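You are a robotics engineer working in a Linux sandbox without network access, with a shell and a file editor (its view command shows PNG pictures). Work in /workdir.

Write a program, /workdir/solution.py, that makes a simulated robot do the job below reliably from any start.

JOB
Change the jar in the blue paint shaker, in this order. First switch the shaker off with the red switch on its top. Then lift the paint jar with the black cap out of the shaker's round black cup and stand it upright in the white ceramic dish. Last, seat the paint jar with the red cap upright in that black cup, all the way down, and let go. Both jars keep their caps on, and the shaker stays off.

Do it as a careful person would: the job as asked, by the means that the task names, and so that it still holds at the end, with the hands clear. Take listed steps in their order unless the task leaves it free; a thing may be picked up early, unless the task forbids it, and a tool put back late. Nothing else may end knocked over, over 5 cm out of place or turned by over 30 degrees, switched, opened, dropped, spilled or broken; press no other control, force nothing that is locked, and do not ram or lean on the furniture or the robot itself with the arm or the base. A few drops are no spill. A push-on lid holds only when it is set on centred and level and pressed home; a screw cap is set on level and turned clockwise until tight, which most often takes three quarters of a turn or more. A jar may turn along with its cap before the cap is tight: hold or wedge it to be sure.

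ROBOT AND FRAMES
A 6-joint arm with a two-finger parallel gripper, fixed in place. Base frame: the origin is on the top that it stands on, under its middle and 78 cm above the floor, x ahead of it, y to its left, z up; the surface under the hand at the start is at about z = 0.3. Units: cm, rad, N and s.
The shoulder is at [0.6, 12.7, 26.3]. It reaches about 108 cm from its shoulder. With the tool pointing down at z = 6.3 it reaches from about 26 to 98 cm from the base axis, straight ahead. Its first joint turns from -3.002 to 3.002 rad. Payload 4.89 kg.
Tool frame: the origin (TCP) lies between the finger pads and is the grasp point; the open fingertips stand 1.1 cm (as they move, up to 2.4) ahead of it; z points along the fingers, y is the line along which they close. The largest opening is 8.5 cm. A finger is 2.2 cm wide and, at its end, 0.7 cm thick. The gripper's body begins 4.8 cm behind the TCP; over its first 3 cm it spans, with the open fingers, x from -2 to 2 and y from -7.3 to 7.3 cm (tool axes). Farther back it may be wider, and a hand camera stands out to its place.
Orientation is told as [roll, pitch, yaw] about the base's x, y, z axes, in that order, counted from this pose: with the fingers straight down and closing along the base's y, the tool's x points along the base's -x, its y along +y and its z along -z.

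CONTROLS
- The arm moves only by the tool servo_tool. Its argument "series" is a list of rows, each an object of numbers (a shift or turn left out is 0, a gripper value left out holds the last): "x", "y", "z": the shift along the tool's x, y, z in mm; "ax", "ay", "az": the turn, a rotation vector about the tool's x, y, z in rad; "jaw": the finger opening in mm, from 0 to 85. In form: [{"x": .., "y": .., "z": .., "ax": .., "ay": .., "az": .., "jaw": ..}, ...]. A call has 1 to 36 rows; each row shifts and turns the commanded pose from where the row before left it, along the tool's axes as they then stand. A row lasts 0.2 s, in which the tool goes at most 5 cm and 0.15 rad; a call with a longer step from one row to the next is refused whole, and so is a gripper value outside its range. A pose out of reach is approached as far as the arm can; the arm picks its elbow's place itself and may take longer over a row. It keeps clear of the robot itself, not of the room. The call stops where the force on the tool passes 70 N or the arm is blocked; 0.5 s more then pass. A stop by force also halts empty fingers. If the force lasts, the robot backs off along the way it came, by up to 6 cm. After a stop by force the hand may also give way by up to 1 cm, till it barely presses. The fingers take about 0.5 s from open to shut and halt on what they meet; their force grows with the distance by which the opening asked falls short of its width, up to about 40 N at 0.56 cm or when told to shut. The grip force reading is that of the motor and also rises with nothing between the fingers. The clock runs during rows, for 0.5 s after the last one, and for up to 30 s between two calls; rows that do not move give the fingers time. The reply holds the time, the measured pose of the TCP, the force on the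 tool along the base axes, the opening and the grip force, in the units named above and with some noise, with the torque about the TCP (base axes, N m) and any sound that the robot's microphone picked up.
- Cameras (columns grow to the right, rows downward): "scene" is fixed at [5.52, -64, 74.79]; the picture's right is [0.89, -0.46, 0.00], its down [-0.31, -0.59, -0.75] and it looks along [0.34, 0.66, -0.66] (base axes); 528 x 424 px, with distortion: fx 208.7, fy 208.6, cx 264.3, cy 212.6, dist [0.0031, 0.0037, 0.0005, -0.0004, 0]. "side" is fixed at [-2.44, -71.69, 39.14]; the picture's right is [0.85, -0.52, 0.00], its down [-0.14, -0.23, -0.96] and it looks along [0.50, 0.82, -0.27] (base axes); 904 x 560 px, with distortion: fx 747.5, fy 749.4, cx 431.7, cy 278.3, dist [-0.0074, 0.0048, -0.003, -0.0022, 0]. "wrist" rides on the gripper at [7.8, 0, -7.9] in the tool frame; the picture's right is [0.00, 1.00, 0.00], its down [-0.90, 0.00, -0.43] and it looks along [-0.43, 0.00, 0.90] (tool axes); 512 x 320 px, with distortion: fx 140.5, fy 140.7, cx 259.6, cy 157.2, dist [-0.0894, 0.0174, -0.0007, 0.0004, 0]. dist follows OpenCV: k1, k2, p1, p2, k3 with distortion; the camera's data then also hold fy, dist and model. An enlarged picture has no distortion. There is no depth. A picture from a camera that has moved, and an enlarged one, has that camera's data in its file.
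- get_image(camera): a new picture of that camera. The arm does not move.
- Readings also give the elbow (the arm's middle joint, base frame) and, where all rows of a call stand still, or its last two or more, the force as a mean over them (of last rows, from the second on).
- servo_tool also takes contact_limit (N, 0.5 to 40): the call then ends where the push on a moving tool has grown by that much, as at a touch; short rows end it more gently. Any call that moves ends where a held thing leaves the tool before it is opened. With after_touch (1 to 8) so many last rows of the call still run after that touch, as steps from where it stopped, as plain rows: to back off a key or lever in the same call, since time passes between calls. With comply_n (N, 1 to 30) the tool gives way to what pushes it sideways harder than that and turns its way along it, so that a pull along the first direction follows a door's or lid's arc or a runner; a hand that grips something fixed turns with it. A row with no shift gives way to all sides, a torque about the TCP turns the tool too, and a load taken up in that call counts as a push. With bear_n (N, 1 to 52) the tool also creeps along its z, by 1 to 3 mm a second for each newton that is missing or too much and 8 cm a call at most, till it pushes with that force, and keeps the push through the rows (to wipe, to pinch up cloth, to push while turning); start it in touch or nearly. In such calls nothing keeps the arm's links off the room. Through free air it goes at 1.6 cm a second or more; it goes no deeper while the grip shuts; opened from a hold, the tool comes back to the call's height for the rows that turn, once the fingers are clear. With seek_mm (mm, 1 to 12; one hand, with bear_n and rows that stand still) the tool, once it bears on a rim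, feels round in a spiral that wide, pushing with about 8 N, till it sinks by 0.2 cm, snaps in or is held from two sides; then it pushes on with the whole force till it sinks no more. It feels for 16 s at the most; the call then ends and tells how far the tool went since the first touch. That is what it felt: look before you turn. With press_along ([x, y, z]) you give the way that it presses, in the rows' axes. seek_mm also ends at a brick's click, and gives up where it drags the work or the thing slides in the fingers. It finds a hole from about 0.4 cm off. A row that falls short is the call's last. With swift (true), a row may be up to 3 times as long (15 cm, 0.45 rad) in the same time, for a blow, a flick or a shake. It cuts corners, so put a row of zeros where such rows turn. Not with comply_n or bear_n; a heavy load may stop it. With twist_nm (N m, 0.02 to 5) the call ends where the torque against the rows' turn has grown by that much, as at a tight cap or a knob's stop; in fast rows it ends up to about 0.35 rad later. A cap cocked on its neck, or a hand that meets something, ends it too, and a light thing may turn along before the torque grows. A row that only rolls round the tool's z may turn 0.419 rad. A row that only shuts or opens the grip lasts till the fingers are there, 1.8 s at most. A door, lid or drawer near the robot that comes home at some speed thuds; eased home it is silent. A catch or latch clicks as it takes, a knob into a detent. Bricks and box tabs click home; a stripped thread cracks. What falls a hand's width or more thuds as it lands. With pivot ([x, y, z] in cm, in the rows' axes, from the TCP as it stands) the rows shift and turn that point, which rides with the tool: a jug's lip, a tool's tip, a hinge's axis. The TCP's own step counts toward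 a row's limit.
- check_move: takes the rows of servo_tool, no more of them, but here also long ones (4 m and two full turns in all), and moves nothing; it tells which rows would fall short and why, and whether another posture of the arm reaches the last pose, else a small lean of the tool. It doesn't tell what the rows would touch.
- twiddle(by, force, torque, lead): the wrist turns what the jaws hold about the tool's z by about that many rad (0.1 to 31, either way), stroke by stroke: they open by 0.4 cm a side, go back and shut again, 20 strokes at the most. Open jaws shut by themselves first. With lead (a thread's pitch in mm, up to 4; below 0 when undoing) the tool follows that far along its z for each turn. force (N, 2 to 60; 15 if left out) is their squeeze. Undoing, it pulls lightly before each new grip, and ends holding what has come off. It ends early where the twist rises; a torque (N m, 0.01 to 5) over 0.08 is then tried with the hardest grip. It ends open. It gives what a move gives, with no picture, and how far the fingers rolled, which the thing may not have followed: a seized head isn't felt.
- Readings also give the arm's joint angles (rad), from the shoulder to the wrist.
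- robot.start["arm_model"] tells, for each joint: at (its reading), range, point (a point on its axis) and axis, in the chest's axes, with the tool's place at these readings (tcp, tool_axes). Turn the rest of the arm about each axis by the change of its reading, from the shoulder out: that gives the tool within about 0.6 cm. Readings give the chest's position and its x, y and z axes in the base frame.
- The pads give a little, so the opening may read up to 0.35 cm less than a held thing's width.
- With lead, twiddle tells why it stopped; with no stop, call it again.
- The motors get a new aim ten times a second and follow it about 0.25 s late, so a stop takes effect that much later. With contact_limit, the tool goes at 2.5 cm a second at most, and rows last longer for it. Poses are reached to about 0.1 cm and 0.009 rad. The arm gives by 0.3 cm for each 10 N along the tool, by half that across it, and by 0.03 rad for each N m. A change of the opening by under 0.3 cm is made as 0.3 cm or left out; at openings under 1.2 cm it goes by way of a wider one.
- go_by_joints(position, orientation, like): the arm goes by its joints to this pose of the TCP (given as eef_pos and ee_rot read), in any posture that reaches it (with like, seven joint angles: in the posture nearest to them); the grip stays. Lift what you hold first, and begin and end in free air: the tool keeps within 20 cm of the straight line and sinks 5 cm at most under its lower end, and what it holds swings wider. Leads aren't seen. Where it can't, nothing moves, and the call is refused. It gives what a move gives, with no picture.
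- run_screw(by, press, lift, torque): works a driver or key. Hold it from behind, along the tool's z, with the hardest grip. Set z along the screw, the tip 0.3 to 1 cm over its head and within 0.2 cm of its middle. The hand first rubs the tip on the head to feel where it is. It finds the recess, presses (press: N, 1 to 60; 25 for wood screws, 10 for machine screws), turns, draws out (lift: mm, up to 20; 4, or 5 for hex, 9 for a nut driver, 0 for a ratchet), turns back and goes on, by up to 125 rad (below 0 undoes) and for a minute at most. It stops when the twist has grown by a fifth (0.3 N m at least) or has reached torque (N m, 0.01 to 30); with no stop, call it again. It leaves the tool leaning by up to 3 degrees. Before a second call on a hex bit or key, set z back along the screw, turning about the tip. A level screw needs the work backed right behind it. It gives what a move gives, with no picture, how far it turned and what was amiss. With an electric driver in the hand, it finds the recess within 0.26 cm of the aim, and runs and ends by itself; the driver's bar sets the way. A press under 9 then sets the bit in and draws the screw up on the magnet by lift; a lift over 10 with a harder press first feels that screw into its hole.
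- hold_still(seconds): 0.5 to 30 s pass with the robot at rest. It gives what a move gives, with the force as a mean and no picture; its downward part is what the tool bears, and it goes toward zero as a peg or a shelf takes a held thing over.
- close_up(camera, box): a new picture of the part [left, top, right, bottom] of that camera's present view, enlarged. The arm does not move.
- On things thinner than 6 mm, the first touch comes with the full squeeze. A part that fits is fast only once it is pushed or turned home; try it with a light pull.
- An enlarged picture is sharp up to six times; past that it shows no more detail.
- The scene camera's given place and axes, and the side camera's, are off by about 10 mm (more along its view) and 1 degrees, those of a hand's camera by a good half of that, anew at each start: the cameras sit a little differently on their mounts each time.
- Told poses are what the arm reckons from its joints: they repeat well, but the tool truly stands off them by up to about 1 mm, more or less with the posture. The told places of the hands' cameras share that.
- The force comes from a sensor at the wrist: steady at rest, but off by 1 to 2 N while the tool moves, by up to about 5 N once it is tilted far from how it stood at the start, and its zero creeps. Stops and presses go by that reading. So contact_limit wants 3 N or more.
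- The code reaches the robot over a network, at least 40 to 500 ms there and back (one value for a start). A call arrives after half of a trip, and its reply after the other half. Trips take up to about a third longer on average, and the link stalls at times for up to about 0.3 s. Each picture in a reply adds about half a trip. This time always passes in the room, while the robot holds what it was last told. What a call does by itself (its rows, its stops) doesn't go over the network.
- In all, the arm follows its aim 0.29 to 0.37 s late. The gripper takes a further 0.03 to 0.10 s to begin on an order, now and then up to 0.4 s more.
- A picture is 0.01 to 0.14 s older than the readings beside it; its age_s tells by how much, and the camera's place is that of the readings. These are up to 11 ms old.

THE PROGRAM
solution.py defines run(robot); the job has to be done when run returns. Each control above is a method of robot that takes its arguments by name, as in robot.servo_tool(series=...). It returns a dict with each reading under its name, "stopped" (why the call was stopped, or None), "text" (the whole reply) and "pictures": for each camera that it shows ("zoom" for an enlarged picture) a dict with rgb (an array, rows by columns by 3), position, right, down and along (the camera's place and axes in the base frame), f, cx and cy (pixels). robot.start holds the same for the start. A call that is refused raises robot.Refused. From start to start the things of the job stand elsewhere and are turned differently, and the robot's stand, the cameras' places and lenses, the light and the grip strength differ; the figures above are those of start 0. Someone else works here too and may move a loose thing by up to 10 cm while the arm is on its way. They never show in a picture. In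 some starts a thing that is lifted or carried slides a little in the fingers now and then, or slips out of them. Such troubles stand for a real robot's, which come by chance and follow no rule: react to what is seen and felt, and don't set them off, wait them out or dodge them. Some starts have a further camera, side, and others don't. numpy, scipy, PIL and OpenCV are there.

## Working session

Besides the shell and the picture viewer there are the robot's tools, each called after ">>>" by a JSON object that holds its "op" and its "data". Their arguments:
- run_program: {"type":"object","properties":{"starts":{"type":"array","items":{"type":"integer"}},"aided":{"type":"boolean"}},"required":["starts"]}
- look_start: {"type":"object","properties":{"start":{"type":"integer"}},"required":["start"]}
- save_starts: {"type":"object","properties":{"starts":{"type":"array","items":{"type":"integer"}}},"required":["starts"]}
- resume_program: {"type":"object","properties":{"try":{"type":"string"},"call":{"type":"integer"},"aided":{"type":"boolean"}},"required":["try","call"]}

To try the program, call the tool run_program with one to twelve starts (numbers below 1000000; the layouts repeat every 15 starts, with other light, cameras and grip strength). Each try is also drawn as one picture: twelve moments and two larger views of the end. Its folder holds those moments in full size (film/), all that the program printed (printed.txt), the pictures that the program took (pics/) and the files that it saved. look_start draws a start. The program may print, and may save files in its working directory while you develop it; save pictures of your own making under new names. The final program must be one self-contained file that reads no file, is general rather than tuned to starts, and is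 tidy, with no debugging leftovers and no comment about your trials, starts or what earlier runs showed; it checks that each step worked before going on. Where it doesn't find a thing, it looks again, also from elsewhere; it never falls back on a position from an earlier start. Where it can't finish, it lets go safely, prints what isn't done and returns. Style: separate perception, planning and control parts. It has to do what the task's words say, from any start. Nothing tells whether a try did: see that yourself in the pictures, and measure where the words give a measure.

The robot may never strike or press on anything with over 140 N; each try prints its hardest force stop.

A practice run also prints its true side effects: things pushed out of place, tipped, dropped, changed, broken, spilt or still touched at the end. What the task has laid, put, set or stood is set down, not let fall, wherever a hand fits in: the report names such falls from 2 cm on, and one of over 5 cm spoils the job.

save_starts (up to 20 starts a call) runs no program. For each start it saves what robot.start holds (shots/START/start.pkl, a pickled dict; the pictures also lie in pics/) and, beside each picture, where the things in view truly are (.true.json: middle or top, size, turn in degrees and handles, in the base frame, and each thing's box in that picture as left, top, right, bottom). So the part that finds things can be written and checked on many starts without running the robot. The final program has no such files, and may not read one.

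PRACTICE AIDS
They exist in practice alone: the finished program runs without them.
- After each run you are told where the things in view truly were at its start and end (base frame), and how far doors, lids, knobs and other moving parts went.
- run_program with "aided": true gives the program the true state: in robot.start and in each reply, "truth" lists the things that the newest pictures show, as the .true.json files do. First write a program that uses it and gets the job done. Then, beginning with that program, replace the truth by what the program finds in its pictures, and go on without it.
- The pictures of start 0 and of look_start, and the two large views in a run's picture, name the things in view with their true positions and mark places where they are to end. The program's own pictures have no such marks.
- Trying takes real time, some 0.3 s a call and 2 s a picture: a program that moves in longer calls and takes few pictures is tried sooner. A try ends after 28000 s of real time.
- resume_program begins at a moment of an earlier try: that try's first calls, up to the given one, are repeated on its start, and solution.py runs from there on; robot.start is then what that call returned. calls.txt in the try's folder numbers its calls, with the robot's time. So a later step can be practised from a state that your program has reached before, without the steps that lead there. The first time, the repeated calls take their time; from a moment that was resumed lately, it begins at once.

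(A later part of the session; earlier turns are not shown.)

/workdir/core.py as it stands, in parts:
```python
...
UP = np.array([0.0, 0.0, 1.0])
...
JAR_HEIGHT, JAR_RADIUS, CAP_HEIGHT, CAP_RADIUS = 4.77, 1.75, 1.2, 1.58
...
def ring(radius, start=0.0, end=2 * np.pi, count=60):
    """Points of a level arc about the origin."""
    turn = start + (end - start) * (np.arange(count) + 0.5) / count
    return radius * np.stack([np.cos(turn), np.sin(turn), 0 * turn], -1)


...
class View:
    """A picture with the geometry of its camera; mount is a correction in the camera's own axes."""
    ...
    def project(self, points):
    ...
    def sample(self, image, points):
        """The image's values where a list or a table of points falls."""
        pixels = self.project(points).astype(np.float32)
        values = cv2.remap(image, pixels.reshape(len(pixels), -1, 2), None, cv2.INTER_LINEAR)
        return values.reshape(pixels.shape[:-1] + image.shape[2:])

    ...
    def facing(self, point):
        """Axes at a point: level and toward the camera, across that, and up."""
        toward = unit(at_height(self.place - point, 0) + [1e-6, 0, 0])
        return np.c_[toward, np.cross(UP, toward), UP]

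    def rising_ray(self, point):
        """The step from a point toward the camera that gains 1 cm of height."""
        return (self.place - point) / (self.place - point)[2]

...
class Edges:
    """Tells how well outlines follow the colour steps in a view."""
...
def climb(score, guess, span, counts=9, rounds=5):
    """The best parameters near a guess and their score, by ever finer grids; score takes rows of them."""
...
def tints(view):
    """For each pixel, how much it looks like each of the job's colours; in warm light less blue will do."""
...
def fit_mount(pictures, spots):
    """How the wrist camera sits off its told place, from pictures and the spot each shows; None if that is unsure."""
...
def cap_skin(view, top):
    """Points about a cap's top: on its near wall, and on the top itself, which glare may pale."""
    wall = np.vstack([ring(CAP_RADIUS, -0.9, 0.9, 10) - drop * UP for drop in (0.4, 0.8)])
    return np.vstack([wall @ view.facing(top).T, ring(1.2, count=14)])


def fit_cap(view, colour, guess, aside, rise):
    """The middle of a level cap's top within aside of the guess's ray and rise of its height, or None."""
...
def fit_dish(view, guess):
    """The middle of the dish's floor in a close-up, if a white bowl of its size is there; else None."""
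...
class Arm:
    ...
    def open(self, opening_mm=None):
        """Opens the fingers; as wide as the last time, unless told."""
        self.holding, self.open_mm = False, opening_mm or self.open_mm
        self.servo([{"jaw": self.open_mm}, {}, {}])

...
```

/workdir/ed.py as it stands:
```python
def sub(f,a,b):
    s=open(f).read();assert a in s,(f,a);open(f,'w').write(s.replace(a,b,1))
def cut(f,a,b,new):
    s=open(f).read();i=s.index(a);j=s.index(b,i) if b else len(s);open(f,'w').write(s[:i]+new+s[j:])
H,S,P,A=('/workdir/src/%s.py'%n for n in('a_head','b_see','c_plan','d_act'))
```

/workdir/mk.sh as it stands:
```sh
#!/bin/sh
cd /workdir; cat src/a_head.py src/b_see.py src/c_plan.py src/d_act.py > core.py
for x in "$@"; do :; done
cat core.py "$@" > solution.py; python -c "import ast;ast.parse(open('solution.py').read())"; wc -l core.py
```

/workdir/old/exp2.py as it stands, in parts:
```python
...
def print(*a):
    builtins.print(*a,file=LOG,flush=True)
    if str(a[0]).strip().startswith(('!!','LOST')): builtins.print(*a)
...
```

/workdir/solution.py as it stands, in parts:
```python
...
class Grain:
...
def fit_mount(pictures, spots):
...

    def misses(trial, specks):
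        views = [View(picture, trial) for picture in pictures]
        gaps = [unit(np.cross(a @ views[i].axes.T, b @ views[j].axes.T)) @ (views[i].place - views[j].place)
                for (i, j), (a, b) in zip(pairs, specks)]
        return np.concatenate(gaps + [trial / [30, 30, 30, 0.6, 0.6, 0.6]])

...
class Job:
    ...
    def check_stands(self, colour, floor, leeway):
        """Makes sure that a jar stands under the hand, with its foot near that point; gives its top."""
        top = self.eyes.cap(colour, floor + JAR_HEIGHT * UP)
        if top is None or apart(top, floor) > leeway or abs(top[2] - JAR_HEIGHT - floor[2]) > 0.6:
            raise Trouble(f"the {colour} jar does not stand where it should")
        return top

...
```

View /workdir/m.png

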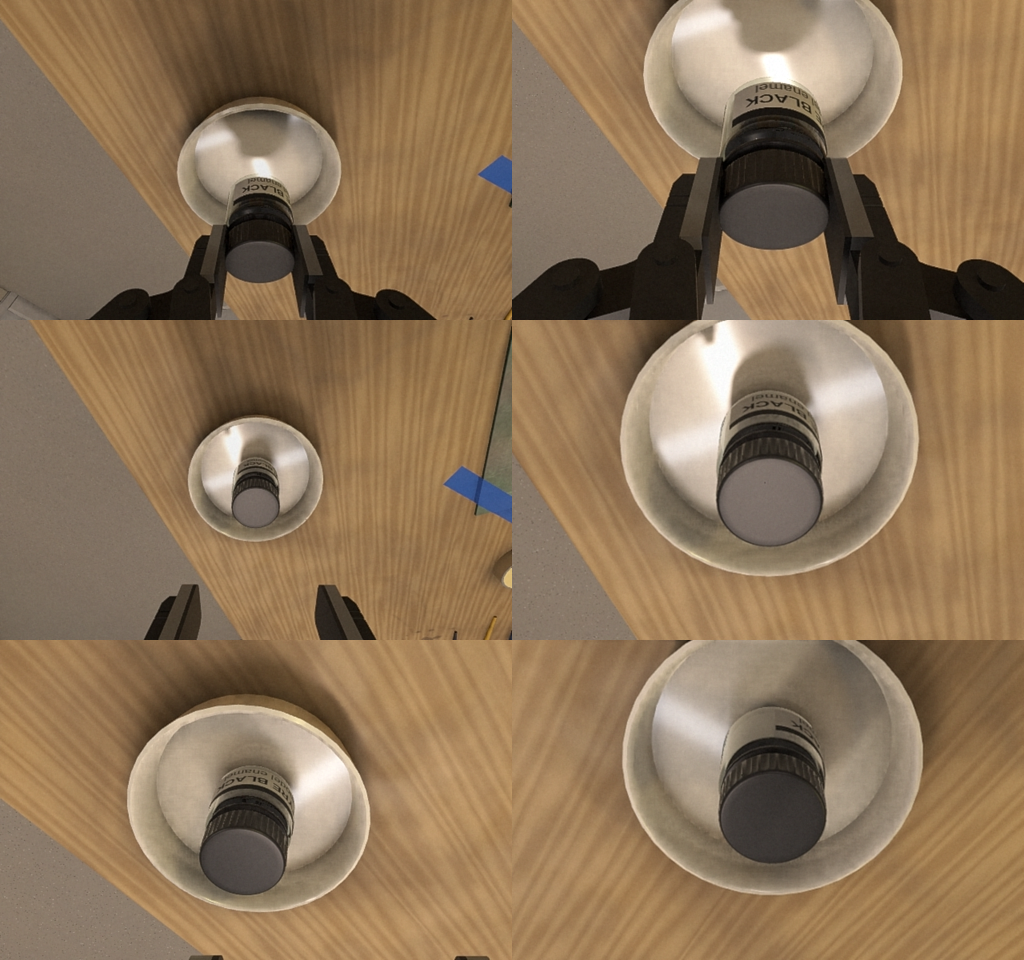

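```bash
cd /workdir && cat > t101.py <<'E'
import json,cv2,numpy as np,sys
from core import *
def load(d,n):
    j=json.load(open(d+n+'.json'));j['rgb']=cv2.imread(d+n+'.png')[:,:,::-1]
    for k in('position','right','down','along'): j[k]=np.array(j[k])
    return j
def probe(view,colour,guess,aside=1.0,rise=1.2):
    axes = view.facing(guess)
    axes[:, 2] = view.rising_ray(guess)
    rim, skin, tint = ring(CAP_RADIUS), cap_skin(view, guess), tints(view)[colour]
    def score(edges, rows):
        tops = (guess + rows @ axes.T)[:, None]
        return edges.score([tops + rim]) + 0.3 * view.sample(tint, tops + skin).mean(1)
    coarse, fine = Edges(view, 2.2), Edges(view, 1.2)
    span = np.array([aside, aside, rise])
    best = climb(partial(score, coarse), np.zeros(3), span, 2 * (span / [0.2, 0.2, 0.6]).astype(int) + 3, 2)[0]
    top = guess + axes @ climb(partial(score, fine), best, (0.15, 0.15, 0.5), 7)[0]
    on, inside, outside = fine.score([top + np.array([1, 0.85, 1.15])[:, None, None] * rim])
    t=view.sample(tint, top + skin)
    return top.round(2), round(on - (inside + outside) / 2,3), t.mean().round(3), t[:20].mean().round(2), t[20:].mean().round(2)
if __name__=='__main__':
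    d='runs/048_start173/pics/'
    for n in ('077_zoom','124_zoom'):
        print(n,probe(View(load(d,n)),'black',np.array([30.1,-33.4,5.17])))
E
python t101.py
```

```text
077_zoom (array([ 30.45, -33.42,   4.61]), np.float32(0.437), np.float32(0.588), np.float32(1.0), np.float32(0.0))
124_zoom (array([ 29.78, -33.02,   5.11]), np.float32(0.499), np.float32(1.0), np.float32(1.0), np.float32(1.0))
```

```bash
cd /workdir && cat > t102.py <<'E'
from t101 import *
d='runs/048_start173/pics/'
P=[load(d,n) for n in ('012_zoom','015_zoom','019_zoom','022_zoom')]
w=load(d,'000_wrist')
# spot: where the middle rays meet the bench
def hit(p):
    v=View(p); r=v.axes@np.r_[(v.size/2-v.middle)/v.focal,1]; return v.place+r*(0.2-v.place[2])/r[2]
print([hit(p).round(1) for p in P])
spot=np.mean([hit(p) for p in P],0)
m=fit_mount(P,[spot]*4);print(m)
for a,n in (('076_zoom','077_zoom'),('123_zoom','124_zoom')):
    dish=fit_dish(View(load(d,a),m),np.array([30.1,-33.4,2.5]));print('dish',dish)
    v=View(load(d,n),m)
    print(n,probe(v,'black',dish+JAR_HEIGHT*UP), fit_cap(v,'black',dish+JAR_HEIGHT*UP,1.0,1.2))
    top=probe(v,'black',dish+JAR_HEIGHT*UP)[0]
    im=cv2.resize(v.rgb[:,:,::-1],None,fx=2,fy=2)
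    for p in v.project(top+ring(CAP_RADIUS)): cv2.circle(im,tuple((2*p+0.5).astype(int)),1,(0,255,0),-1)
    cv2.imwrite('v/%s_fit.png'%n,im[200:560,330:700])
cv2.imwrite('m.png',np.hstack([cv2.imread('v/%s_fit.png'%n) for n in('077_zoom','124_zoom')]))
E
python t102.py
```

```text
[array([ 43.6, -37.3,   0.2]), array([ 42.9, -37.6,   0.2]), array([ 43. , -38.4,   0.2]), array([ 43.6, -38.3,   0.2])]
[-3.63072832e-01  3.71387384e-01 -4.36755901e-01  2.07842439e-03
  1.61390322e-03 -9.26262465e-05]
dish [ 30.11408631 -33.43254807   0.4       ]
077_zoom (array([ 30.3 , -33.87,   4.4 ]), np.float32(0.484), np.float32(0.588), np.float32(1.0), np.float32(0.0)) [ 30.30429967 -33.87219308   4.39539479]
dish [ 30.13353274 -33.42459271   0.4       ]
124_zoom (array([ 29.67, -33.34,   5.66]), np.float32(0.499), np.float32(1.0), np.float32(1.0), np.float32(1.0)) [ 29.66936557 -33.33524754   5.66439583]
```

View /workdir/m.png

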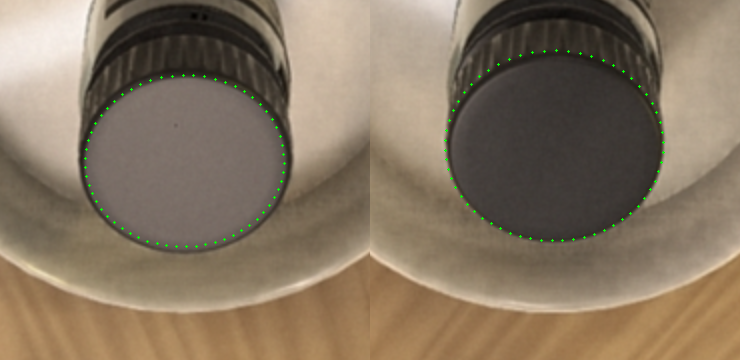

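```bash
cd /workdir && cat > e10.py <<'E'
from ed import *
sub(A,"abs(top[2] - JAR_HEIGHT - floor[2]) > 0.6:","abs(top[2] - JAR_HEIGHT - floor[2]) > 1.2 * leeway:")
sub(S,'''    def misses(trial, specks):
        views = [View(picture, trial) for picture in pictures]''','''    def misses(shift, specks):
        views = [View(picture, shift) for picture in pictures]''')
sub(S,"[trial / [30","[shift / [30")
E
python e10.py && ./mk.sh && diff src_048/solution_048.py solution.py; awk 'length>120' solution.py | wc -l; mkdir -p src_049 && cp src/*.py src_049/ && cp solution.py src_049/solution_049.py; python -c "import solution"; md5sum solution.py
```

```text
1387 core.py
336,337c336,337
<     def misses(trial, specks):
<         views = [View(picture, trial) for picture in pictures]
---
>     def misses(shift, specks):
>         views = [View(picture, shift) for picture in pictures]
340c340
<         return np.concatenate(gaps + [trial / [30, 30, 30, 0.6, 0.6, 0.6]])
---
>         return np.concatenate(gaps + [shift / [30, 30, 30, 0.6, 0.6, 0.6]])
1277c1277
<         if top is None or apart(top, floor) > leeway or abs(top[2] - JAR_HEIGHT - floor[2]) > 0.6:
---
>         if top is None or apart(top, floor) > leeway or abs(top[2] - JAR_HEIGHT - floor[2]) > 1.2 * leeway:
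0
fcd7a318d4020c03a84e151acc901a59  solution.py
```

>>> {"op": "run_program", "data": {"starts": [180,181,182,183,184,185,186,187,188,189,190,191]}}

```text
start 180: the program ran to its end; ended at 138 s after 96 calls; force stops 0; side effects: none; picture: runs/049_start180/film.png
truly, at the start (base frame, cm): paint shaker switch middle [74.0, 17.9, 5.1], turned to 14.0 degrees (shut -14.0, open 14.0); black paint jar middle [75.5, 23.1, 7.8], turned -133.0 degrees; thinner dish middle [36.6, -21.7, 1.3], turned -142.0 degrees; red paint jar middle [53.7, -15.5, 2.5], turned -45.0 degrees; shaker well top [75.5, 23.1, 5.6], turned -131.0 degrees; red paint jar cap middle [53.7, -15.5, 4.5], turned -45.0 degrees; rear left wheel middle [41.2, -4.7, 2.5], turned to -0.0 degrees (shut 0.0, open 360.0); wax tin middle [59.1, -30.0, 0.8], turned -45.0 degrees
truly, at the end (base frame, cm): paint shaker switch middle [74.0, 17.9, 5.1], turned to -14.0 degrees (shut -14.0, open 14.0); black paint jar middle [36.2, -21.9, 2.6], turned 139.0 degrees; thinner dish middle [36.6, -21.7, 1.2], turned -142.0 degrees; red paint jar middle [75.6, 23.0, 7.8], turned 111.0 degrees; shaker well top [75.6, 23.1, 5.6], turned -100.0 degrees; red paint jar cap middle [75.6, 23.0, 9.8], turned 111.0 degrees; shaker cup middle [75.6, 23.1, 6.1], turned to 89585.1 degrees (shut 0.0, open 360.0); paint shaker middle [74.5, 22.2, 2.4], turned -45.0 degrees; bench lamp plug middle [90.0, 22.2, 15.0], turned -45.0 degrees; paint shaker plug middle [73.0, 39.1, 15.0], turned -45.0 degrees; model ladder middle [70.2, 14.4, 0.5], turned -44.0 degrees; paint shaker cord middle [72.2, 35.9, 3.7]; bench lamp cord middle [89.6, 18.9, 3.6]; boom middle [65.7, 10.7, 4.9], turned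 to 0.0 degrees (shut 0.0, open 45.0); boom extension middle [62.6, 13.8, 5.0], slid to 0.0 (shut 0.0, open 15.0); model ladder middle [69.0, 12.5, 0.5], turned -43.0 degrees
truly, parts that move: paint shaker switch turns from -14 (shut) to 14 (open) degrees: 14 at the start, -14 to 14 on the way, -14 at the end; rear left wheel turns from 0 (shut) to 360 (open) degrees: -0 at the start, -0 to -0 on the way, -0 at the end; rear right wheel turns from 0 (shut) to 360 (open) degrees: -0 at the start, -0 to -0 on the way, -0 at the end; shaker cup turns from 0 (shut) to 360 (open) degrees: 70205.4 at the start, 70205.4 to 89585.5 on the way, 89585.1 at the end; boom turns from 0 (shut) to 45 (open) degrees: 0 at the start, 0 to 0 on the way, 0 at the end; boom extension slides from 0 (shut) to 150 (open) mm: 0 at the start, 0 to 0 on the way, 0 at the end
Done.

start 181: the program ran to its end; ended at 158 s after 101 calls; force stops 0; side effects: none; picture: runs/049_start181/film.png
truly, at the start (base frame, cm): paint shaker switch middle [74.0, 17.9, 5.1], turned to 14.0 degrees (shut -14.0, open 14.0); black paint jar middle [75.6, 23.0, 7.8], turned -116.0 degrees; thinner dish middle [29.6, -26.4, 1.2], turned 101.0 degrees; red paint jar middle [53.7, -15.6, 2.5], turned -45.0 degrees; shaker well top [75.5, 23.1, 5.6], turned -113.0 degrees; red paint jar cap middle [53.7, -15.6, 4.5], turned -45.0 degrees; wax tin middle [59.0, -30.1, 0.8], turned -45.0 degrees
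truly, at the end (base frame, cm): paint shaker switch middle [74.0, 17.9, 5.1], turned to -14.0 degrees (shut -14.0, open 14.0); black paint jar middle [29.7, -26.5, 2.6], turned 3.0 degrees; thinner dish middle [29.6, -26.4, 1.2], turned 102.0 degrees; red paint jar middle [75.5, 23.6, 7.8], turned 112.0 degrees; shaker well top [75.5, 23.6, 5.6], turned 123.0 degrees; red paint jar cap middle [75.5, 23.6, 9.8], turned 112.0 degrees; shaker cup middle [75.5, 23.6, 6.1], turned to 99167.6 degrees (shut 0.0, open 360.0); paint shaker middle [74.5, 22.2, 2.4], turned -45.0 degrees; bench lamp plug middle [90.0, 22.1, 15.0], turned -45.0 degrees; paint shaker plug middle [73.1, 39.1, 15.0], turned -45.0 degrees; paint shaker cord middle [72.2, 35.9, 3.7]; model ladder middle [70.2, 14.4, 0.5], turned -44.0 degrees; bench lamp cord middle [89.6, 18.9, 3.6]; boom middle [65.7, 10.7, 4.9], turned to 0.0 degrees (shut 0.0, open 45.0); boom extension middle [62.6, 13.8, 5.0], slid to 0.0 (shut 0.0, open 15.0); model ladder middle [69.0, 12.4, 0.5], turned -43.0 degrees
truly, parts that move: paint shaker switch turns from -14 (shut) to 14 (open) degrees: 14 at the start, -14 to 14 on the way, -14 at the end; rear left wheel turns from 0 (shut) to 360 (open) degrees: -0 at the start, -0 to -0 on the way, -0 at the end; shaker cup turns from 0 (shut) to 360 (open) degrees: 78863.4 at the start, 78863.4 to 99167.9 on the way, 99167.6 at the end; boom turns from 0 (shut) to 45 (open) degrees: 0 at the start, 0 to 0 on the way, 0 at the end; boom extension slides from 0 (shut) to 150 (open) mm: 0 at the start, 0 to 0 on the way, 0 at the end; front left wheel turns from 0 (shut) to 360 (open) degrees: -0 at the start, -0 to -0 on the way, -0 at the end
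Done.

start 182: the program ran to its end; ended at 156 s after 109 calls; force stops 0; side effects: none; picture: runs/049_start182/film.png
truly, at the start (base frame, cm): paint shaker switch middle [40.3, -65.0, 5.1], turned to 14.0 degrees (shut -14.0, open 14.0); black paint jar middle [43.3, -69.9, 7.8], turned 21.0 degrees; thinner dish middle [54.0, 3.5, 1.2], turned -119.0 degrees; red paint jar middle [31.0, -27.0, 2.5], turned 180.0 degrees; shaker well top [43.3, -69.9, 5.6], turned 23.0 degrees; red paint jar cap middle [31.0, -27.0, 4.5], turned 180.0 degrees; rear left wheel middle [47.5, -25.8, 2.5], turned to -0.0 degrees (shut 0.0, open 360.0); rear right wheel middle [47.7, -32.7, 2.5], turned to -0.0 degrees (shut 0.0, open 360.0); cocktail stick middle [39.8, -37.1, 0.4], turned 180.0 degrees; putty stick middle [46.5, -37.6, 0.5], turned 180.0 degrees; model fire truck middle [60.1, -29.0, 4.4], turned -179.0 degrees; plastic offcut middle [45.6, -38.4, 0.4], turned 180.0 degrees; boom rest middle [70.4, -28.8, 7.5], turned -179.0 degrees; pin drill middle [41.2, -45.7, 0.7], turned 180.0 degrees; model fire axe middle [53.8, -43.1, 0.4], turned 180.0 degrees; model fire axe middle [53.1, -43.7, 0.4], turned 180.0 degrees
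truly, at the end (base frame, cm): paint shaker switch middle [40.3, -65.0, 5.1], turned to -14.0 degrees (shut -14.0, open 14.0); black paint jar middle [53.7, 3.5, 2.6], turned 167.0 degrees; thinner dish middle [54.0, 3.5, 1.2], turned -119.0 degrees; red paint jar middle [43.0, -69.6, 7.8], turned 95.0 degrees; shaker well top [43.0, -69.7, 5.6], turned 93.0 degrees; red paint jar cap middle [43.0, -69.6, 9.8], turned 95.0 degrees; shaker cup middle [43.0, -69.7, 6.1], turned to 90993.0 degrees (shut 0.0, open 360.0); paint shaker middle [43.0, -68.4, 2.4], turned 180.0 degrees; bench lamp plug middle [32.0, -79.3, 15.0], turned 180.0 degrees; paint shaker plug middle [56.0, -79.3, 15.0], turned 180.0 degrees; model ladder middle [40.5, -59.8, 0.5], turned -179.0 degrees; paint shaker cord middle [54.3, -76.4, 3.7]; boom middle [41.1, -54.0, 4.9], turned to 0.0 degrees (shut 0.0, open 45.0); boom extension middle [45.5, -54.0, 5.0], slid to 0.0 (shut 0.0, open 15.0); bench lamp cord middle [30.0, -76.7, 3.6]; model ladder middle [40.0, -57.6, 0.5], turned -178.0 degrees
truly, parts that move: paint shaker switch turns from -14 (shut) to 14 (open) degrees: 14 at the start, -14 to 14 on the way, -14 at the end; rear left wheel turns from 0 (shut) to 360 (open) degrees: -0 at the start, -0 to -0 on the way, -0 at the end; rear right wheel turns from 0 (shut) to 360 (open) degrees: -0 at the start, -0 to -0 on the way, -0 at the end; shaker cup turns from 0 (shut) to 360 (open) degrees: 70997.4 at the start, 70997.4 to 90993 on the way, 90993 at the end; boom turns from 0 (shut) to 45 (open) degrees: 0 at the start, 0 to 0 on the way, 0 at the end; boom extension slides from 0 (shut) to 150 (open) mm: 0 at the start, 0 to 0 on the way, 0 at the end; front left wheel turns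 from 0 (shut) to 360 (open) degrees: -0 at the start, -0 to -0 on the way, -0 at the end; front right wheel turns from 0 (shut) to 360 (open) degrees: -0 at the start, -0 to -0 on the way, -0 at the end
Done.

start 183: the program ran to its end; ended at 163 s after 95 calls; force stops 0; side effects: none; picture: runs/049_start183/film.png
truly, at the start (base frame, cm): paint shaker switch middle [74.0, 17.9, 5.1], turned to 14.0 degrees (shut -14.0, open 14.0); black paint jar middle [75.6, 23.1, 7.8], turned -111.0 degrees; thinner dish middle [47.3, -36.5, 1.2], turned 153.0 degrees; red paint jar middle [53.7, -15.5, 2.5], turned -45.0 degrees; shaker well top [75.6, 23.1, 5.6], turned -109.0 degrees; magnifier head middle [13.0, 29.7, 47.4], turned to -0.0 degrees (shut -15.0, open 60.0); boom rest middle [27.2, 13.6, 7.5], turned -44.0 degrees; model fire truck middle [34.6, 6.4, 4.4], turned -44.0 degrees; truck cab middle [21.8, 18.7, 6.1], turned -44.0 degrees; rear left wheel middle [41.2, -4.7, 2.5], turned to -0.0 degrees (shut 0.0, open 360.0); front left wheel middle [20.6, 14.1, 2.5], turned to -0.0 degrees (shut 0.0, open 360.0); chrome bumper middle [42.8, 28.1, 1.7], turned 48.0 degrees; paper towel middle [41.5, 26.8, 0.3], its own corners [[24.7, 28.5, 0.3], [44.3, 10.3, 0.7], [58.6, 24.8, 0.3], [38.5, 43.6, 0.3]], 100% lying open; boom extension middle [62.6, 13.8, 5.0], slid to 0.0 (shut 0.0, open 15.0); wooden block middle [58.7, 17.7, 2.3], turned -45.0 degrees; paper towel middle [42.2, 29.0, 0.4], its own corners [[25.8, 31.9, 0.4], [43.8, 11.7, 0.4], [58.9, 25.6, 0.4], [39.7, 46.5, 0.3]], 100% lying open
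truly, at the end (base frame, cm): paint shaker switch middle [74.0, 17.9, 5.1], turned to -14.0 degrees (shut -14.0, open 14.0); black paint jar middle [47.2, -36.5, 2.6], turned -86.0 degrees; thinner dish middle [47.3, -36.5, 1.2], turned 153.0 degrees; red paint jar middle [75.8, 23.5, 7.8], turned 102.0 degrees; shaker well top [75.7, 23.7, 5.6], turned 84.0 degrees; red paint jar cap middle [75.8, 23.5, 9.8], turned 102.0 degrees; shaker cup middle [75.7, 23.7, 6.1], turned to 102008.6 degrees (shut 0.0, open 360.0); paint shaker middle [74.5, 22.2, 2.4], turned -45.0 degrees; bench lamp plug middle [90.0, 22.2, 15.0], turned -45.0 degrees; paint shaker plug middle [73.0, 39.1, 15.0], turned -45.0 degrees; paint shaker cord middle [72.2, 35.9, 3.7]; model ladder middle [70.2, 14.4, 0.5], turned -44.0 degrees; bench lamp cord middle [89.6, 18.9, 3.6]; boom middle [65.7, 10.7, 4.9], turned to 0.0 degrees (shut 0.0, open 45.0); boom extension middle [62.6, 13.8, 5.0], slid to 0.0 (shut 0.0, open 15.0); model ladder middle [69.0, 12.5, 0.5], turned -43.0 degrees
truly, parts that move: paint shaker switch turns from -14 (shut) to 14 (open) degrees: 14 at the start, -14 to 14 on the way, -14 at the end; magnifier head turns from -15 (shut) to 60 (open) degrees: -0 at the start, -0 to -0 on the way, -0 at the end; rear left wheel turns from 0 (shut) to 360 (open) degrees: -0 at the start, -0 to -0 on the way, -0 at the end; front left wheel turns from 0 (shut) to 360 (open) degrees: -0 at the start, -0 to -0 on the way, -0 at the end; boom extension slides from 0 (shut) to 150 (open) mm: 0 at the start, 0 to 0 on the way, 0 at the end; shaker cup turns from 0 (shut) to 360 (open) degrees: 81383.4 at the start, 81383.4 to 102009 on the way, 102009 at the end; boom turns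 from 0 (shut) to 45 (open) degrees: 0 at the start, 0 to 0 on the way, 0 at the end
Done.

start 184: the program ran to its end; ended at 141 s after 97 calls; force stops 0; side effects: none; picture: runs/049_start184/film.png
truly, at the start (base frame, cm): paint shaker switch middle [74.0, 17.9, 5.1], turned to 14.0 degrees (shut -14.0, open 14.0); black paint jar middle [75.5, 23.6, 7.8], turned 120.0 degrees; thinner dish middle [43.0, -31.0, 1.2], turned 99.0 degrees; red paint jar middle [53.7, -15.6, 2.5], turned -45.0 degrees; shaker well top [75.5, 23.6, 5.6], turned 123.0 degrees; red paint jar cap middle [53.7, -15.6, 4.5], turned -45.0 degrees; wax tin middle [59.0, -30.1, 0.8], turned -45.0 degrees; rear left wheel middle [41.2, -4.7, 2.5], turned to -0.0 degrees (shut 0.0, open 360.0)
truly, at the end (base frame, cm): paint shaker switch middle [74.0, 17.9, 5.1], turned to -14.0 degrees (shut -14.0, open 14.0); black paint jar middle [42.6, -30.8, 2.6], turned 156.0 degrees; thinner dish middle [43.0, -31.0, 1.2], turned 99.0 degrees; red paint jar middle [75.9, 23.1, 7.8], turned 113.0 degrees; shaker well top [75.9, 23.2, 5.6], turned -28.0 degrees; red paint jar cap middle [75.9, 23.1, 9.8], turned 113.0 degrees; shaker cup middle [75.9, 23.2, 6.1], turned to 89657.3 degrees (shut 0.0, open 360.0); paint shaker middle [74.5, 22.2, 2.4], turned -45.0 degrees; bench lamp plug middle [90.0, 22.1, 15.0], turned -45.0 degrees; paint shaker plug middle [73.1, 39.1, 15.0], turned -45.0 degrees; model ladder middle [70.2, 14.4, 0.5], turned -44.0 degrees; paint shaker cord middle [72.2, 35.9, 3.7]; bench lamp cord middle [89.6, 18.9, 3.6]; boom middle [65.7, 10.7, 4.9], turned to 0.0 degrees (shut 0.0, open 45.0); boom extension middle [62.6, 13.8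, 5.0], slid to 0.0 (shut 0.0, open 15.0); model ladder middle [69.0, 12.4, 0.5], turned -43.0 degrees
truly, parts that move: paint shaker switch turns from -14 (shut) to 14 (open) degrees: 14 at the start, -14 to 14 on the way, -14 at the end; rear left wheel turns from 0 (shut) to 360 (open) degrees: -0 at the start, -0 to -0 on the way, -0 at the end; rear right wheel turns from 0 (shut) to 360 (open) degrees: -0 at the start, -0 to -0 on the way, -0 at the end; shaker cup turns from 0 (shut) to 360 (open) degrees: 71699.4 at the start, 71699.4 to 89657.5 on the way, 89657.3 at the end; boom turns from 0 (shut) to 45 (open) degrees: 0 at the start, 0 to 0 on the way, 0 at the end; boom extension slides from 0 (shut) to 150 (open) mm: 0 at the start, 0 to 0 on the way, 0 at the end
Done.

start 185: the program ran to its end; ended at 151 s after 100 calls; force stops 0; side effects: none; picture: runs/049_start185/film.png
truly, at the start (base frame, cm): paint shaker switch middle [74.0, 17.9, 5.1], turned to 14.0 degrees (shut -14.0, open 14.0); black paint jar middle [75.6, 23.7, 7.8], turned 102.0 degrees; thinner dish middle [36.6, -44.0, 1.2], turned -97.0 degrees; red paint jar middle [53.7, -15.5, 2.5], turned -45.0 degrees; shaker well top [75.6, 23.7, 5.6], turned 105.0 degrees; red paint jar cap middle [53.7, -15.5, 4.5], turned -45.0 degrees; rinsing jar middle [75.0, -12.7, 4.3], turned -45.0 degrees; mixing cup middle [73.6, -28.3, 2.1], turned -45.0 degrees; wax tin middle [59.1, -30.0, 0.8], turned -45.0 degrees; stirring stick middle [83.7, -2.3, 6.8], turned -41.0 degrees; stirring stick middle [85.3, -4.0, 6.8], turned -49.0 degrees; stirring stick middle [84.7, -3.0, 6.6], turned -45.0 degrees; boom turntable middle [73.2, 3.2, 3.0], turned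 -45.0 degrees; rear left wheel middle [41.2, -4.7, 2.5], turned to -0.0 degrees (shut 0.0, open 360.0); brush pot middle [83.4, -4.2, 4.3], turned -45.0 degrees; boom middle [65.7, 10.7, 4.9], turned to 0.0 degrees (shut 0.0, open 45.0)
truly, at the end (base frame, cm): paint shaker switch middle [74.0, 17.9, 5.1], turned to -14.0 degrees (shut -14.0, open 14.0); black paint jar middle [36.4, -43.8, 2.6], turned 177.0 degrees; thinner dish middle [36.6, -44.0, 1.2], turned -97.0 degrees; red paint jar middle [76.0, 23.4, 7.8], turned 112.0 degrees; shaker well top [75.9, 23.4, 5.6], turned 8.0 degrees; red paint jar cap middle [76.0, 23.4, 9.8], turned 112.0 degrees; shaker cup middle [75.9, 23.4, 6.1], turned to 92573.1 degrees (shut 0.0, open 360.0); paint shaker middle [74.5, 22.2, 2.4], turned -45.0 degrees; bench lamp plug middle [90.0, 22.2, 15.0], turned -45.0 degrees; paint shaker plug middle [73.0, 39.1, 15.0], turned -45.0 degrees; paint shaker cord middle [72.2, 35.9, 3.7]; model ladder middle [70.2, 14.4, 0.5], turned -44.0 degrees; bench lamp cord middle [89.6, 18.9, 3.6]; boom middle [65.7, 10.7, 4.9], turned to 0.0 degrees (shut 0.0, open 45.0); boom extension middle [62.6, 13.8, 5.0], slid to 0.0 (shut 0.0, open 15.0); model ladder middle [69.0, 12.5, 0.5], turned -43.0 degrees
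truly, parts that move: paint shaker switch turns from -14 (shut) to 14 (open) degrees: 14 at the start, -14 to 14 on the way, -14 at the end; rear left wheel turns from 0 (shut) to 360 (open) degrees: -0 at the start, -0 to -0 on the way, -0 at the end; boom turns from 0 (shut) to 45 (open) degrees: 0 at the start, 0 to 0 on the way, 0 at the end; shaker cup turns from 0 (shut) to 360 (open) degrees: 72815.4 at the start, 72815.4 to 92573.5 on the way, 92573.1 at the end; boom extension slides from 0 (shut) to 150 (open) mm: 0 at the start, 0 to 0 on the way, 0 at the end; top drawer unit drawer slides from 0 (shut) to 455 (open) mm: 0 at the start, 0 to 0 on the way, 0 at the end
Done.

start 186: the program ran to its end; ended at 160 s after 111 calls; force stops 0; side effects: none; picture: runs/049_start186/film.png
truly, at the start (base frame, cm): paint shaker switch middle [74.0, 17.9, 5.1], turned to 14.0 degrees (shut -14.0, open 14.0); black paint jar middle [76.0, 23.4, 7.8], turned 13.0 degrees; thinner dish middle [23.0, -28.9, 1.2], turned 52.0 degrees; red paint jar middle [53.7, -15.6, 2.5], turned -45.0 degrees; shaker well top [76.0, 23.4, 5.6], turned 15.0 degrees; cement jar cap middle [53.5, 54.9, 11.3], turned -54.0 degrees; thinner bottle cap middle [45.7, 62.6, 15.3], turned -37.0 degrees; white paint jar cap middle [53.1, 45.6, 5.6], turned -39.0 degrees; paint shaker plug middle [73.1, 39.1, 15.0], turned -45.0 degrees; yellow paint jar cap middle [57.8, 40.9, 5.6], turned -32.0 degrees; cement jar middle [53.5, 54.9, 8.9], turned -54.0 degrees; white paint jar middle [53.1, 45.6, 3.6], turned -39.0 degrees; yellow paint jar middle [57.8, 40.9, 3.6], turned -32.0 degrees; silver paint jar cap middle [43.8, 54.9, 5.6], turned -53.0 degrees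; thinner bottle middle [45.7, 62.6, 10.9], turned -37.0 degrees; paint rack middle [51.2, 51.9, 3.5], turned -45.0 degrees
truly, at the end (base frame, cm): paint shaker switch middle [74.0, 17.9, 5.1], turned to -14.0 degrees (shut -14.0, open 14.0); black paint jar middle [23.4, -28.8, 2.6], turned -34.0 degrees; thinner dish middle [23.0, -28.9, 1.2], turned 52.0 degrees; red paint jar middle [75.6, 23.0, 7.8], turned 112.0 degrees; shaker well top [75.6, 23.0, 5.6], turned -99.0 degrees; red paint jar cap middle [75.6, 23.0, 9.8], turned 112.0 degrees; shaker cup middle [75.6, 23.0, 6.1], turned to 103265.5 degrees (shut 0.0, open 360.0); paint shaker middle [74.5, 22.2, 2.4], turned -45.0 degrees; bench lamp plug middle [90.0, 22.1, 15.0], turned -45.0 degrees; paint shaker plug middle [73.1, 39.1, 15.0], turned -45.0 degrees; model ladder middle [70.2, 14.4, 0.5], turned -44.0 degrees; paint shaker cord middle [72.2, 35.9, 3.7]; bench lamp cord middle [89.6, 18.9, 3.6]; boom middle [65.7, 10.7, 4.9], turned to 0.0 degrees (shut 0.0, open 45.0); boom extension middle [62.6, 13.8, 5.0], slid to 0.0 (shut 0.0, open 15.0); model ladder middle [69.0, 12.4, 0.5], turned -43.0 degrees
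truly, parts that move: paint shaker switch turns from -14 (shut) to 14 (open) degrees: 14 at the start, -14 to 14 on the way, -14 at the end; rear left wheel turns from 0 (shut) to 360 (open) degrees: -0 at the start, -0 to -0 on the way, -0 at the end; rear right wheel turns from 0 (shut) to 360 (open) degrees: -0 at the start, -0 to -0 on the way, -0 at the end; shaker cup turns from 0 (shut) to 360 (open) degrees: 84803.4 at the start, 84803.4 to 103266 on the way, 103266 at the end; boom turns from 0 (shut) to 45 (open) degrees: 0 at the start, 0 to 0 on the way, 0 at the end; boom extension slides from 0 (shut) to 150 (open) mm: 0 at the start, 0 to 0 on the way, 0 at the end; front left wheel turns from 0 (shut) to 360 (open) degrees: -0 at the start, -0 to -0 on the way, -0 at the end
Done.

start 187: the program ran to its end; ended at 155 s after 102 calls; force stops 0; side effects: none; picture: runs/049_start187/film.png
truly, at the start (base frame, cm): paint shaker switch middle [70.5, 21.5, 5.1], turned to 14.0 degrees (shut -14.0, open 14.0); black paint jar middle [71.8, 26.9, 7.8], turned 176.0 degrees; thinner dish middle [20.2, -27.8, 1.2], turned 127.0 degrees; red paint jar middle [50.2, -12.0, 2.5], turned -45.0 degrees; shaker well top [71.8, 26.9, 5.6], turned 178.0 degrees; red paint jar cap middle [50.2, -12.0, 4.5], turned -45.0 degrees; rear left wheel middle [37.7, -1.2, 2.5], turned to -0.0 degrees (shut 0.0, open 360.0); pin drill middle [56.2, 8.4, 0.7], turned -45.0 degrees; boom middle [62.2, 14.2, 4.9], turned to 0.0 degrees (shut 0.0, open 45.0); boom extension middle [59.1, 17.3, 5.0], slid to 0.0 (shut 0.0, open 15.0); rinsing jar middle [71.4, -9.2, 4.3], turned -45.0 degrees; model fire truck middle [31.0, 9.9, 4.4], turned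 -44.0 degrees; model fire axe middle [49.5, 15.1, 0.4], turned -45.0 degrees; wax tin middle [55.5, -26.5, 0.8], turned -45.0 degrees; model fire axe middle [48.5, 15.4, 0.4], turned -45.0 degrees; model fire axe middle [46.3, 15.4, 0.4], turned -45.0 degrees
truly, at the end (base frame, cm): paint shaker switch middle [70.5, 21.4, 5.1], turned to -14.0 degrees (shut -14.0, open 14.0); black paint jar middle [20.5, -27.9, 2.6], turned -75.0 degrees; thinner dish middle [20.2, -27.8, 1.2], turned 127.0 degrees; red paint jar middle [71.8, 26.8, 7.8], turned 52.0 degrees; shaker well top [71.8, 26.9, 5.6], turned -172.0 degrees; red paint jar cap middle [71.8, 26.8, 9.8], turned 52.0 degrees; shaker cup middle [71.8, 26.9, 6.1], turned to 96353.3 degrees (shut 0.0, open 360.0); paint shaker middle [71.0, 25.8, 2.4], turned -45.0 degrees; bench lamp plug middle [86.5, 25.7, 15.0], turned -45.0 degrees; paint shaker plug middle [69.5, 42.7, 15.0], turned -45.0 degrees; model ladder middle [66.7, 17.9, 0.5], turned -44.0 degrees; paint shaker cord middle [68.6, 39.5, 3.7]; boom middle [62.2, 14.2, 4.9], turned to 0.0 degrees (shut 0.0, open 45.0); boom extension middle [59.1, 17.3, 5.0], slid to 0.0 (shut 0.0, open 15.0); bench lamp cord middle [86.1, 22.4, 3.6]; model ladder middle [65.5, 16.0, 0.5], turned -43.0 degrees
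truly, parts that move: paint shaker switch turns from -14 (shut) to 14 (open) degrees: 14 at the start, -14 to 14 on the way, -14 at the end; rear left wheel turns from 0 (shut) to 360 (open) degrees: -0 at the start, -0 to -0 on the way, -0 at the end; boom turns from 0 (shut) to 45 (open) degrees: 0 at the start, 0 to 0 on the way, 0 at the end; boom extension slides from 0 (shut) to 150 (open) mm: 0 at the start, 0 to 0 on the way, 0 at the end; shaker cup turns from 0 (shut) to 360 (open) degrees: 76865.4 at the start, 76865.4 to 96353.4 on the way, 96353.3 at the end
Done.

start 188: the program ran to its end; ended at 146 s after 110 calls; force stops 0; side effects: none; picture: runs/049_start188/film.png
truly, at the start (base frame, cm): paint shaker switch middle [74.0, 17.9, 5.1], turned to 14.0 degrees (shut -14.0, open 14.0); black paint jar middle [75.5, 23.1, 7.8], turned -131.0 degrees; thinner dish middle [30.1, -33.4, 1.2], turned 98.0 degrees; red paint jar middle [53.7, -15.5, 2.5], turned -45.0 degrees; shaker well top [75.5, 23.1, 5.6], turned -128.0 degrees; red paint jar cap middle [53.7, -15.5, 4.5], turned -45.0 degrees; rear left wheel middle [41.2, -4.7, 2.5], turned to -0.0 degrees (shut 0.0, open 360.0); model fire truck middle [34.6, 6.4, 4.4], turned -44.0 degrees; pin drill middle [59.7, 4.8, 0.7], turned -45.0 degrees; boom middle [65.7, 10.7, 4.9], turned to 0.0 degrees (shut 0.0, open 45.0); boom extension middle [62.6, 13.8, 5.0], slid to 0.0 (shut 0.0, open 15.0); boom rest middle [27.2, 13.6, 7.5], turned -44.0 degrees; rinsing jar middle [75.0, -12.7, 4.3], turned -45.0 degrees; wooden block middle [58.7, 17.7, 2.3], turned -45.0 degrees; boom turntable middle [73.2, 3.2, 3.0], turned -45.0 degrees; wax tin middle [59.1,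 -30.0, 0.8], turned -45.0 degrees
truly, at the end (base frame, cm): paint shaker switch middle [74.0, 17.9, 5.1], turned to -14.0 degrees (shut -14.0, open 14.0); black paint jar middle [29.7, -33.0, 2.6], turned -2.0 degrees; thinner dish middle [30.1, -33.4, 1.2], turned 98.0 degrees; red paint jar middle [75.4, 23.1, 7.8], turned 102.0 degrees; shaker well top [75.4, 23.3, 5.6], turned -168.0 degrees; red paint jar cap middle [75.4, 23.1, 9.8], turned 102.0 degrees; shaker cup middle [75.4, 23.3, 6.1], turned to 85917.1 degrees (shut 0.0, open 360.0); paint shaker middle [74.5, 22.2, 2.4], turned -45.0 degrees; bench lamp plug middle [90.0, 22.2, 15.0], turned -45.0 degrees; paint shaker plug middle [73.0, 39.1, 15.0], turned -45.0 degrees; model ladder middle [70.2, 14.4, 0.5], turned -44.0 degrees; paint shaker cord middle [72.2, 35.9, 3.7]; bench lamp cord middle [89.6, 18.9, 3.6]; boom middle [65.7, 10.7, 4.9], turned to 0.0 degrees (shut 0.0, open 45.0); boom extension middle [62.6, 13.8, 5.0], slid to 0.0 (shut 0.0, open 15.0); model ladder middle [69.0, 12.5, 0.5], turned -43.0 degrees
truly, parts that move: paint shaker switch turns from -14 (shut) to 14 (open) degrees: 14 at the start, -14 to 14 on the way, -14 at the end; rear left wheel turns from 0 (shut) to 360 (open) degrees: -0 at the start, -0 to -0 on the way, -0 at the end; boom turns from 0 (shut) to 45 (open) degrees: 0 at the start, 0 to 0 on the way, 0 at the end; boom extension slides from 0 (shut) to 150 (open) mm: 0 at the start, 0 to 0 on the way, 0 at the end; shaker cup turns from 0 (shut) to 360 (open) degrees: 64517.4 at the start, 64517.4 to 85917.1 on the way, 85917.1 at the end; bench lamp switch turns from -14 (shut) to 14 (open) degrees: 14 at the start, 14 to 14 on the way, 14 at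 the end
Done.

start 189: the program ran to its end; ended at 162 s after 108 calls; force stops 0; side effects: none; picture: runs/049_start189/film.png
truly, at the start (base frame, cm): paint shaker switch middle [74.0, 17.9, 5.1], turned to 14.0 degrees (shut -14.0, open 14.0); black paint jar middle [75.6, 23.7, 7.8], turned 86.0 degrees; thinner dish middle [38.3, -44.3, 1.2], turned 115.0 degrees; red paint jar middle [53.7, -15.5, 2.5], turned -45.0 degrees; shaker well top [75.7, 23.7, 5.6], turned 88.0 degrees; model fire truck middle [34.6, 6.4, 4.4], turned -44.0 degrees; boom rest middle [27.2, 13.6, 7.5], turned -44.0 degrees; boom extension middle [62.6, 13.8, 5.0], slid to 0.0 (shut 0.0, open 15.0); model fire axe middle [48.9, 12.0, 0.4], turned -45.0 degrees; model fire axe middle [49.9, 11.9, 0.4], turned -45.0 degrees; model fire axe middle [52.1, 11.8, 0.4], turned -45.0 degrees; ladder bracket middle [42.3, 16.3, 0.5], turned 108.0 degrees; model fire axe middle [53.0, 11.6, 0.4], turned -45.0 degrees; ladder bracket middle [40.5, 17.8, 0.5], turned -53.0 degrees; wooden block middle [58.7, 17.7, 2.3], turned -45.0 degrees; boom middle [65.7, 10.7, 4.9], turned to 0.0 degrees (shut 0.0, open 45.0)
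truly, at the end (base frame, cm): paint shaker switch middle [74.0, 17.9, 5.1], turned to -14.0 degrees (shut -14.0, open 14.0); black paint jar middle [38.1, -44.1, 2.6], turned 178.0 degrees; thinner dish middle [38.3, -44.3, 1.2], turned 115.0 degrees; red paint jar middle [75.9, 23.4, 7.8], turned 112.0 degrees; shaker well top [75.9, 23.4, 5.6], turned 9.0 degrees; red paint jar cap middle [75.9, 23.4, 9.8], turned 112.0 degrees; shaker cup middle [75.9, 23.4, 6.1], turned to 97973.6 degrees (shut 0.0, open 360.0); paint shaker middle [74.5, 22.2, 2.4], turned -45.0 degrees; bench lamp plug middle [90.0, 22.2, 15.0], turned -45.0 degrees; paint shaker plug middle [73.0, 39.1, 15.0], turned -45.0 degrees; paint shaker cord middle [72.2, 35.9, 3.7]; model ladder middle [70.2, 14.4, 0.5], turned -44.0 degrees; bench lamp cord middle [89.6, 18.9, 3.6]; boom middle [65.7, 10.7, 4.9], turned to 0.0 degrees (shut 0.0, open 45.0); boom extension middle [62.6, 13.8, 5.0], slid to 0.0 (shut 0.0, open 15.0); model ladder middle [69.0, 12.5, 0.5], turned -43.0 degrees
truly, parts that move: paint shaker switch turns from -14 (shut) to 14 (open) degrees: 14 at the start, -14 to 14 on the way, -14 at the end; boom extension slides from 0 (shut) to 150 (open) mm: 0 at the start, 0 to 0 on the way, 0 at the end; boom turns from 0 (shut) to 45 (open) degrees: 0 at the start, 0 to 0 on the way, 0 at the end; rear left wheel turns from 0 (shut) to 360 (open) degrees: -0 at the start, -0 to -0 on the way, -0 at the end; shaker cup turns from 0 (shut) to 360 (open) degrees: 78665.4 at the start, 78665.4 to 97973.7 on the way, 97973.6 at the end
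Done.

start 190: the program ran to its end; ended at 142 s after 98 calls; force stops 0; side effects: none; picture: runs/049_start190/film.png
truly, at the start (base frame, cm): paint shaker switch middle [40.3, -65.0, 5.1], turned to 14.0 degrees (shut -14.0, open 14.0); black paint jar middle [42.9, -70.3, 7.8], turned -106.0 degrees; thinner dish middle [48.9, 1.9, 1.2], turned 20.0 degrees; red paint jar middle [31.0, -27.0, 2.5], turned 180.0 degrees; shaker well top [42.9, -70.3, 5.6], turned -103.0 degrees; red paint jar cap middle [31.0, -27.0, 4.5], turned 180.0 degrees; rinsing jar middle [18.0, -44.0, 4.3], turned -180.0 degrees; stirring stick middle [19.2, -57.5, 6.8], turned -176.0 degrees; stirring stick middle [18.0, -57.7, 6.6], turned 180.0 degrees; stirring stick middle [16.8, -57.5, 6.8], turned 176.0 degrees; boom turntable middle [30.5, -54.0, 3.0], turned 180.0 degrees; brush pot middle [18.0, -56.0, 4.3], turned -180.0 degrees; boom middle [41.1, -54.0, 4.9], turned to 0.0 degrees (shut 0.0, open 45.0); mixing cup middle [8.0, -32.0, 2.1], turned -180.0 degrees; cocktail stick middle [39.8, -37.1, 0.4], turned 180.0 degrees; wooden stand middle [30.5, -54.0, 1.4], turned -180.0 degrees
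truly, at the end (base frame, cm): paint shaker switch middle [40.3, -65.0, 5.1], turned to -14.0 degrees (shut -14.0, open 14.0); black paint jar middle [48.7, 1.9, 2.6], turned -15.0 degrees; thinner dish middle [48.9, 1.9, 1.2], turned 20.0 degrees; red paint jar middle [43.0, -70.3, 7.8], turned 95.0 degrees; shaker well top [43.0, -70.3, 5.6], turned -91.0 degrees; red paint jar cap middle [43.0, -70.3, 9.8], turned 95.0 degrees; shaker cup middle [43.0, -70.3, 6.1], turned to 91169.4 degrees (shut 0.0, open 360.0); paint shaker middle [43.0, -68.4, 2.4], turned -180.0 degrees; bench lamp plug middle [32.0, -79.3, 15.0], turned 180.0 degrees; paint shaker plug middle [56.0, -79.3, 15.0], turned 180.0 degrees; paint shaker cord middle [54.3, -76.4, 3.7]; model ladder middle [40.5, -59.8, 0.5], turned -179.0 degrees; bench lamp cord middle [30.0, -76.7, 3.6]; boom middle [41.1, -54.0, 4.9], turned to 0.0 degrees (shut 0.0, open 45.0); boom extension middle [45.5, -54.0, 5.0], slid to 0.0 (shut 0.0, open 15.0); model ladder middle [40.0, -57.6, 0.5], turned -178.0 degrees
truly, parts that move: paint shaker switch turns from -14 (shut) to 14 (open) degrees: 14 at the start, -14 to 14 on the way, -14 at the end; boom turns from 0 (shut) to 45 (open) degrees: 0 at the start, 0 to 0 on the way, 0 at the end; rear left wheel turns from 0 (shut) to 360 (open) degrees: -0 at the start, -0 to -0 on the way, -0 at the end; rear right wheel turns from 0 (shut) to 360 (open) degrees: -0 at the start, -0 to -0 on the way, -0 at the end; shaker cup turns from 0 (shut) to 360 (open) degrees: 72041.4 at the start, 72041.4 to 91169.5 on the way, 91169.4 at the end; boom extension slides from 0 (shut) to 150 (open) mm: 0 at the start, 0 to 0 on the way, 0 at the end; front left wheel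 turns from 0 (shut) to 360 (open) degrees: -0 at the start, -0 to -0 on the way, -0 at the end
Done.

start 191: the program ran to its end; ended at 154 s after 107 calls; force stops 0; side effects: none; picture: runs/049_start191/film.png
truly, at the start (base frame, cm): paint shaker switch middle [74.0, 17.9, 5.1], turned to 14.0 degrees (shut -14.0, open 14.0); black paint jar middle [75.9, 23.5, 7.8], turned 32.0 degrees; thinner dish middle [24.5, -22.9, 1.2], turned -128.0 degrees; red paint jar middle [53.7, -15.6, 2.5], turned -45.0 degrees; shaker well top [75.9, 23.5, 5.6], turned 34.0 degrees; boom rest middle [27.2, 13.6, 7.5], turned -44.0 degrees; magnifier head middle [13.0, 29.7, 47.4], turned to -0.0 degrees (shut -15.0, open 60.0); truck cab middle [21.8, 18.7, 6.1], turned -44.0 degrees; chrome bumper middle [42.8, 28.1, 1.7], turned 48.0 degrees; ladder bracket middle [37.8, 20.3, 0.5], turned 174.0 degrees; model fire truck middle [34.6, 6.4, 4.4], turned -44.0 degrees; ladder bracket middle [40.5, 17.8, 0.5], turned -53.0 degrees; paper towel middle [41.5, 26.8, 0.3], its own corners [[24.7, 28.4, 0.3], [44.3, 10.3, 0.7], [58.7, 24.8, 0.3], [38.6, 43.5, 0.3]], 100% lying open; ladder bracket middle [42.3, 16.2, 0.5], turned 108.0 degrees; paper towel middle [42.2, 28.9, 0.4], its own corners [[25.8, 31.9, 0.4], [43.8, 11.7, 0.4], [58.9, 25.6, 0.4], [39.8, 46.5, 0.3]], 100% lying open; model fire axe middle [48.9, 12.0, 0.4], turned -45.0 degrees
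truly, at the end (base frame, cm): paint shaker switch middle [74.0, 17.9, 5.1], turned to -14.0 degrees (shut -14.0, open 14.0); black paint jar middle [24.6, -22.9, 2.6], turned 61.0 degrees; thinner dish middle [24.5, -22.9, 1.2], turned -128.0 degrees; red paint jar middle [76.0, 23.4, 7.8], turned 112.0 degrees; shaker well top [76.0, 23.4, 5.6], turned 8.0 degrees; red paint jar cap middle [76.0, 23.4, 9.8], turned 112.0 degrees; shaker cup middle [76.0, 23.4, 6.1], turned to 95093.4 degrees (shut 0.0, open 360.0); paint shaker middle [74.5, 22.2, 2.4], turned -45.0 degrees; bench lamp plug middle [90.0, 22.1, 15.0], turned -45.0 degrees; paint shaker plug middle [73.1, 39.1, 15.0], turned -45.0 degrees; paint shaker cord middle [72.2, 35.9, 3.7]; model ladder middle [70.2, 14.4, 0.5], turned -44.0 degrees; bench lamp cord middle [89.6, 18.9, 3.6]; boom middle [65.7, 10.7, 4.9], turned to 0.0 degrees (shut 0.0, open 45.0); boom extension middle [62.6, 13.8, 5.0], slid to 0.0 (shut 0.0, open 15.0); model ladder middle [69.0, 12.4, 0.5], turned -43.0 degrees
truly, parts that move: paint shaker switch turns from -14 (shut) to 14 (open) degrees: 14 at the start, -14 to 14 on the way, -14 at the end; magnifier head turns from -15 (shut) to 60 (open) degrees: -0 at the start, -0 to -0 on the way, -0 at the end; rear left wheel turns from 0 (shut) to 360 (open) degrees: -0 at the start, -0 to -0 on the way, -0 at the end; shaker cup turns from 0 (shut) to 360 (open) degrees: 76685.4 at the start, 76685.4 to 95093.5 on the way, 95093.4 at the end; boom turns from 0 (shut) to 45 (open) degrees: 0 at the start, 0 to 0 on the way, 0 at the end; boom extension slides from 0 (shut) to 150 (open) mm: 0 at the start, 0 to 0 on the way, 0 at the end; front left wheel turns from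 0 (shut) to 360 (open) degrees: -0 at the start, -0 to -0 on the way, -0 at the end
Done.
```

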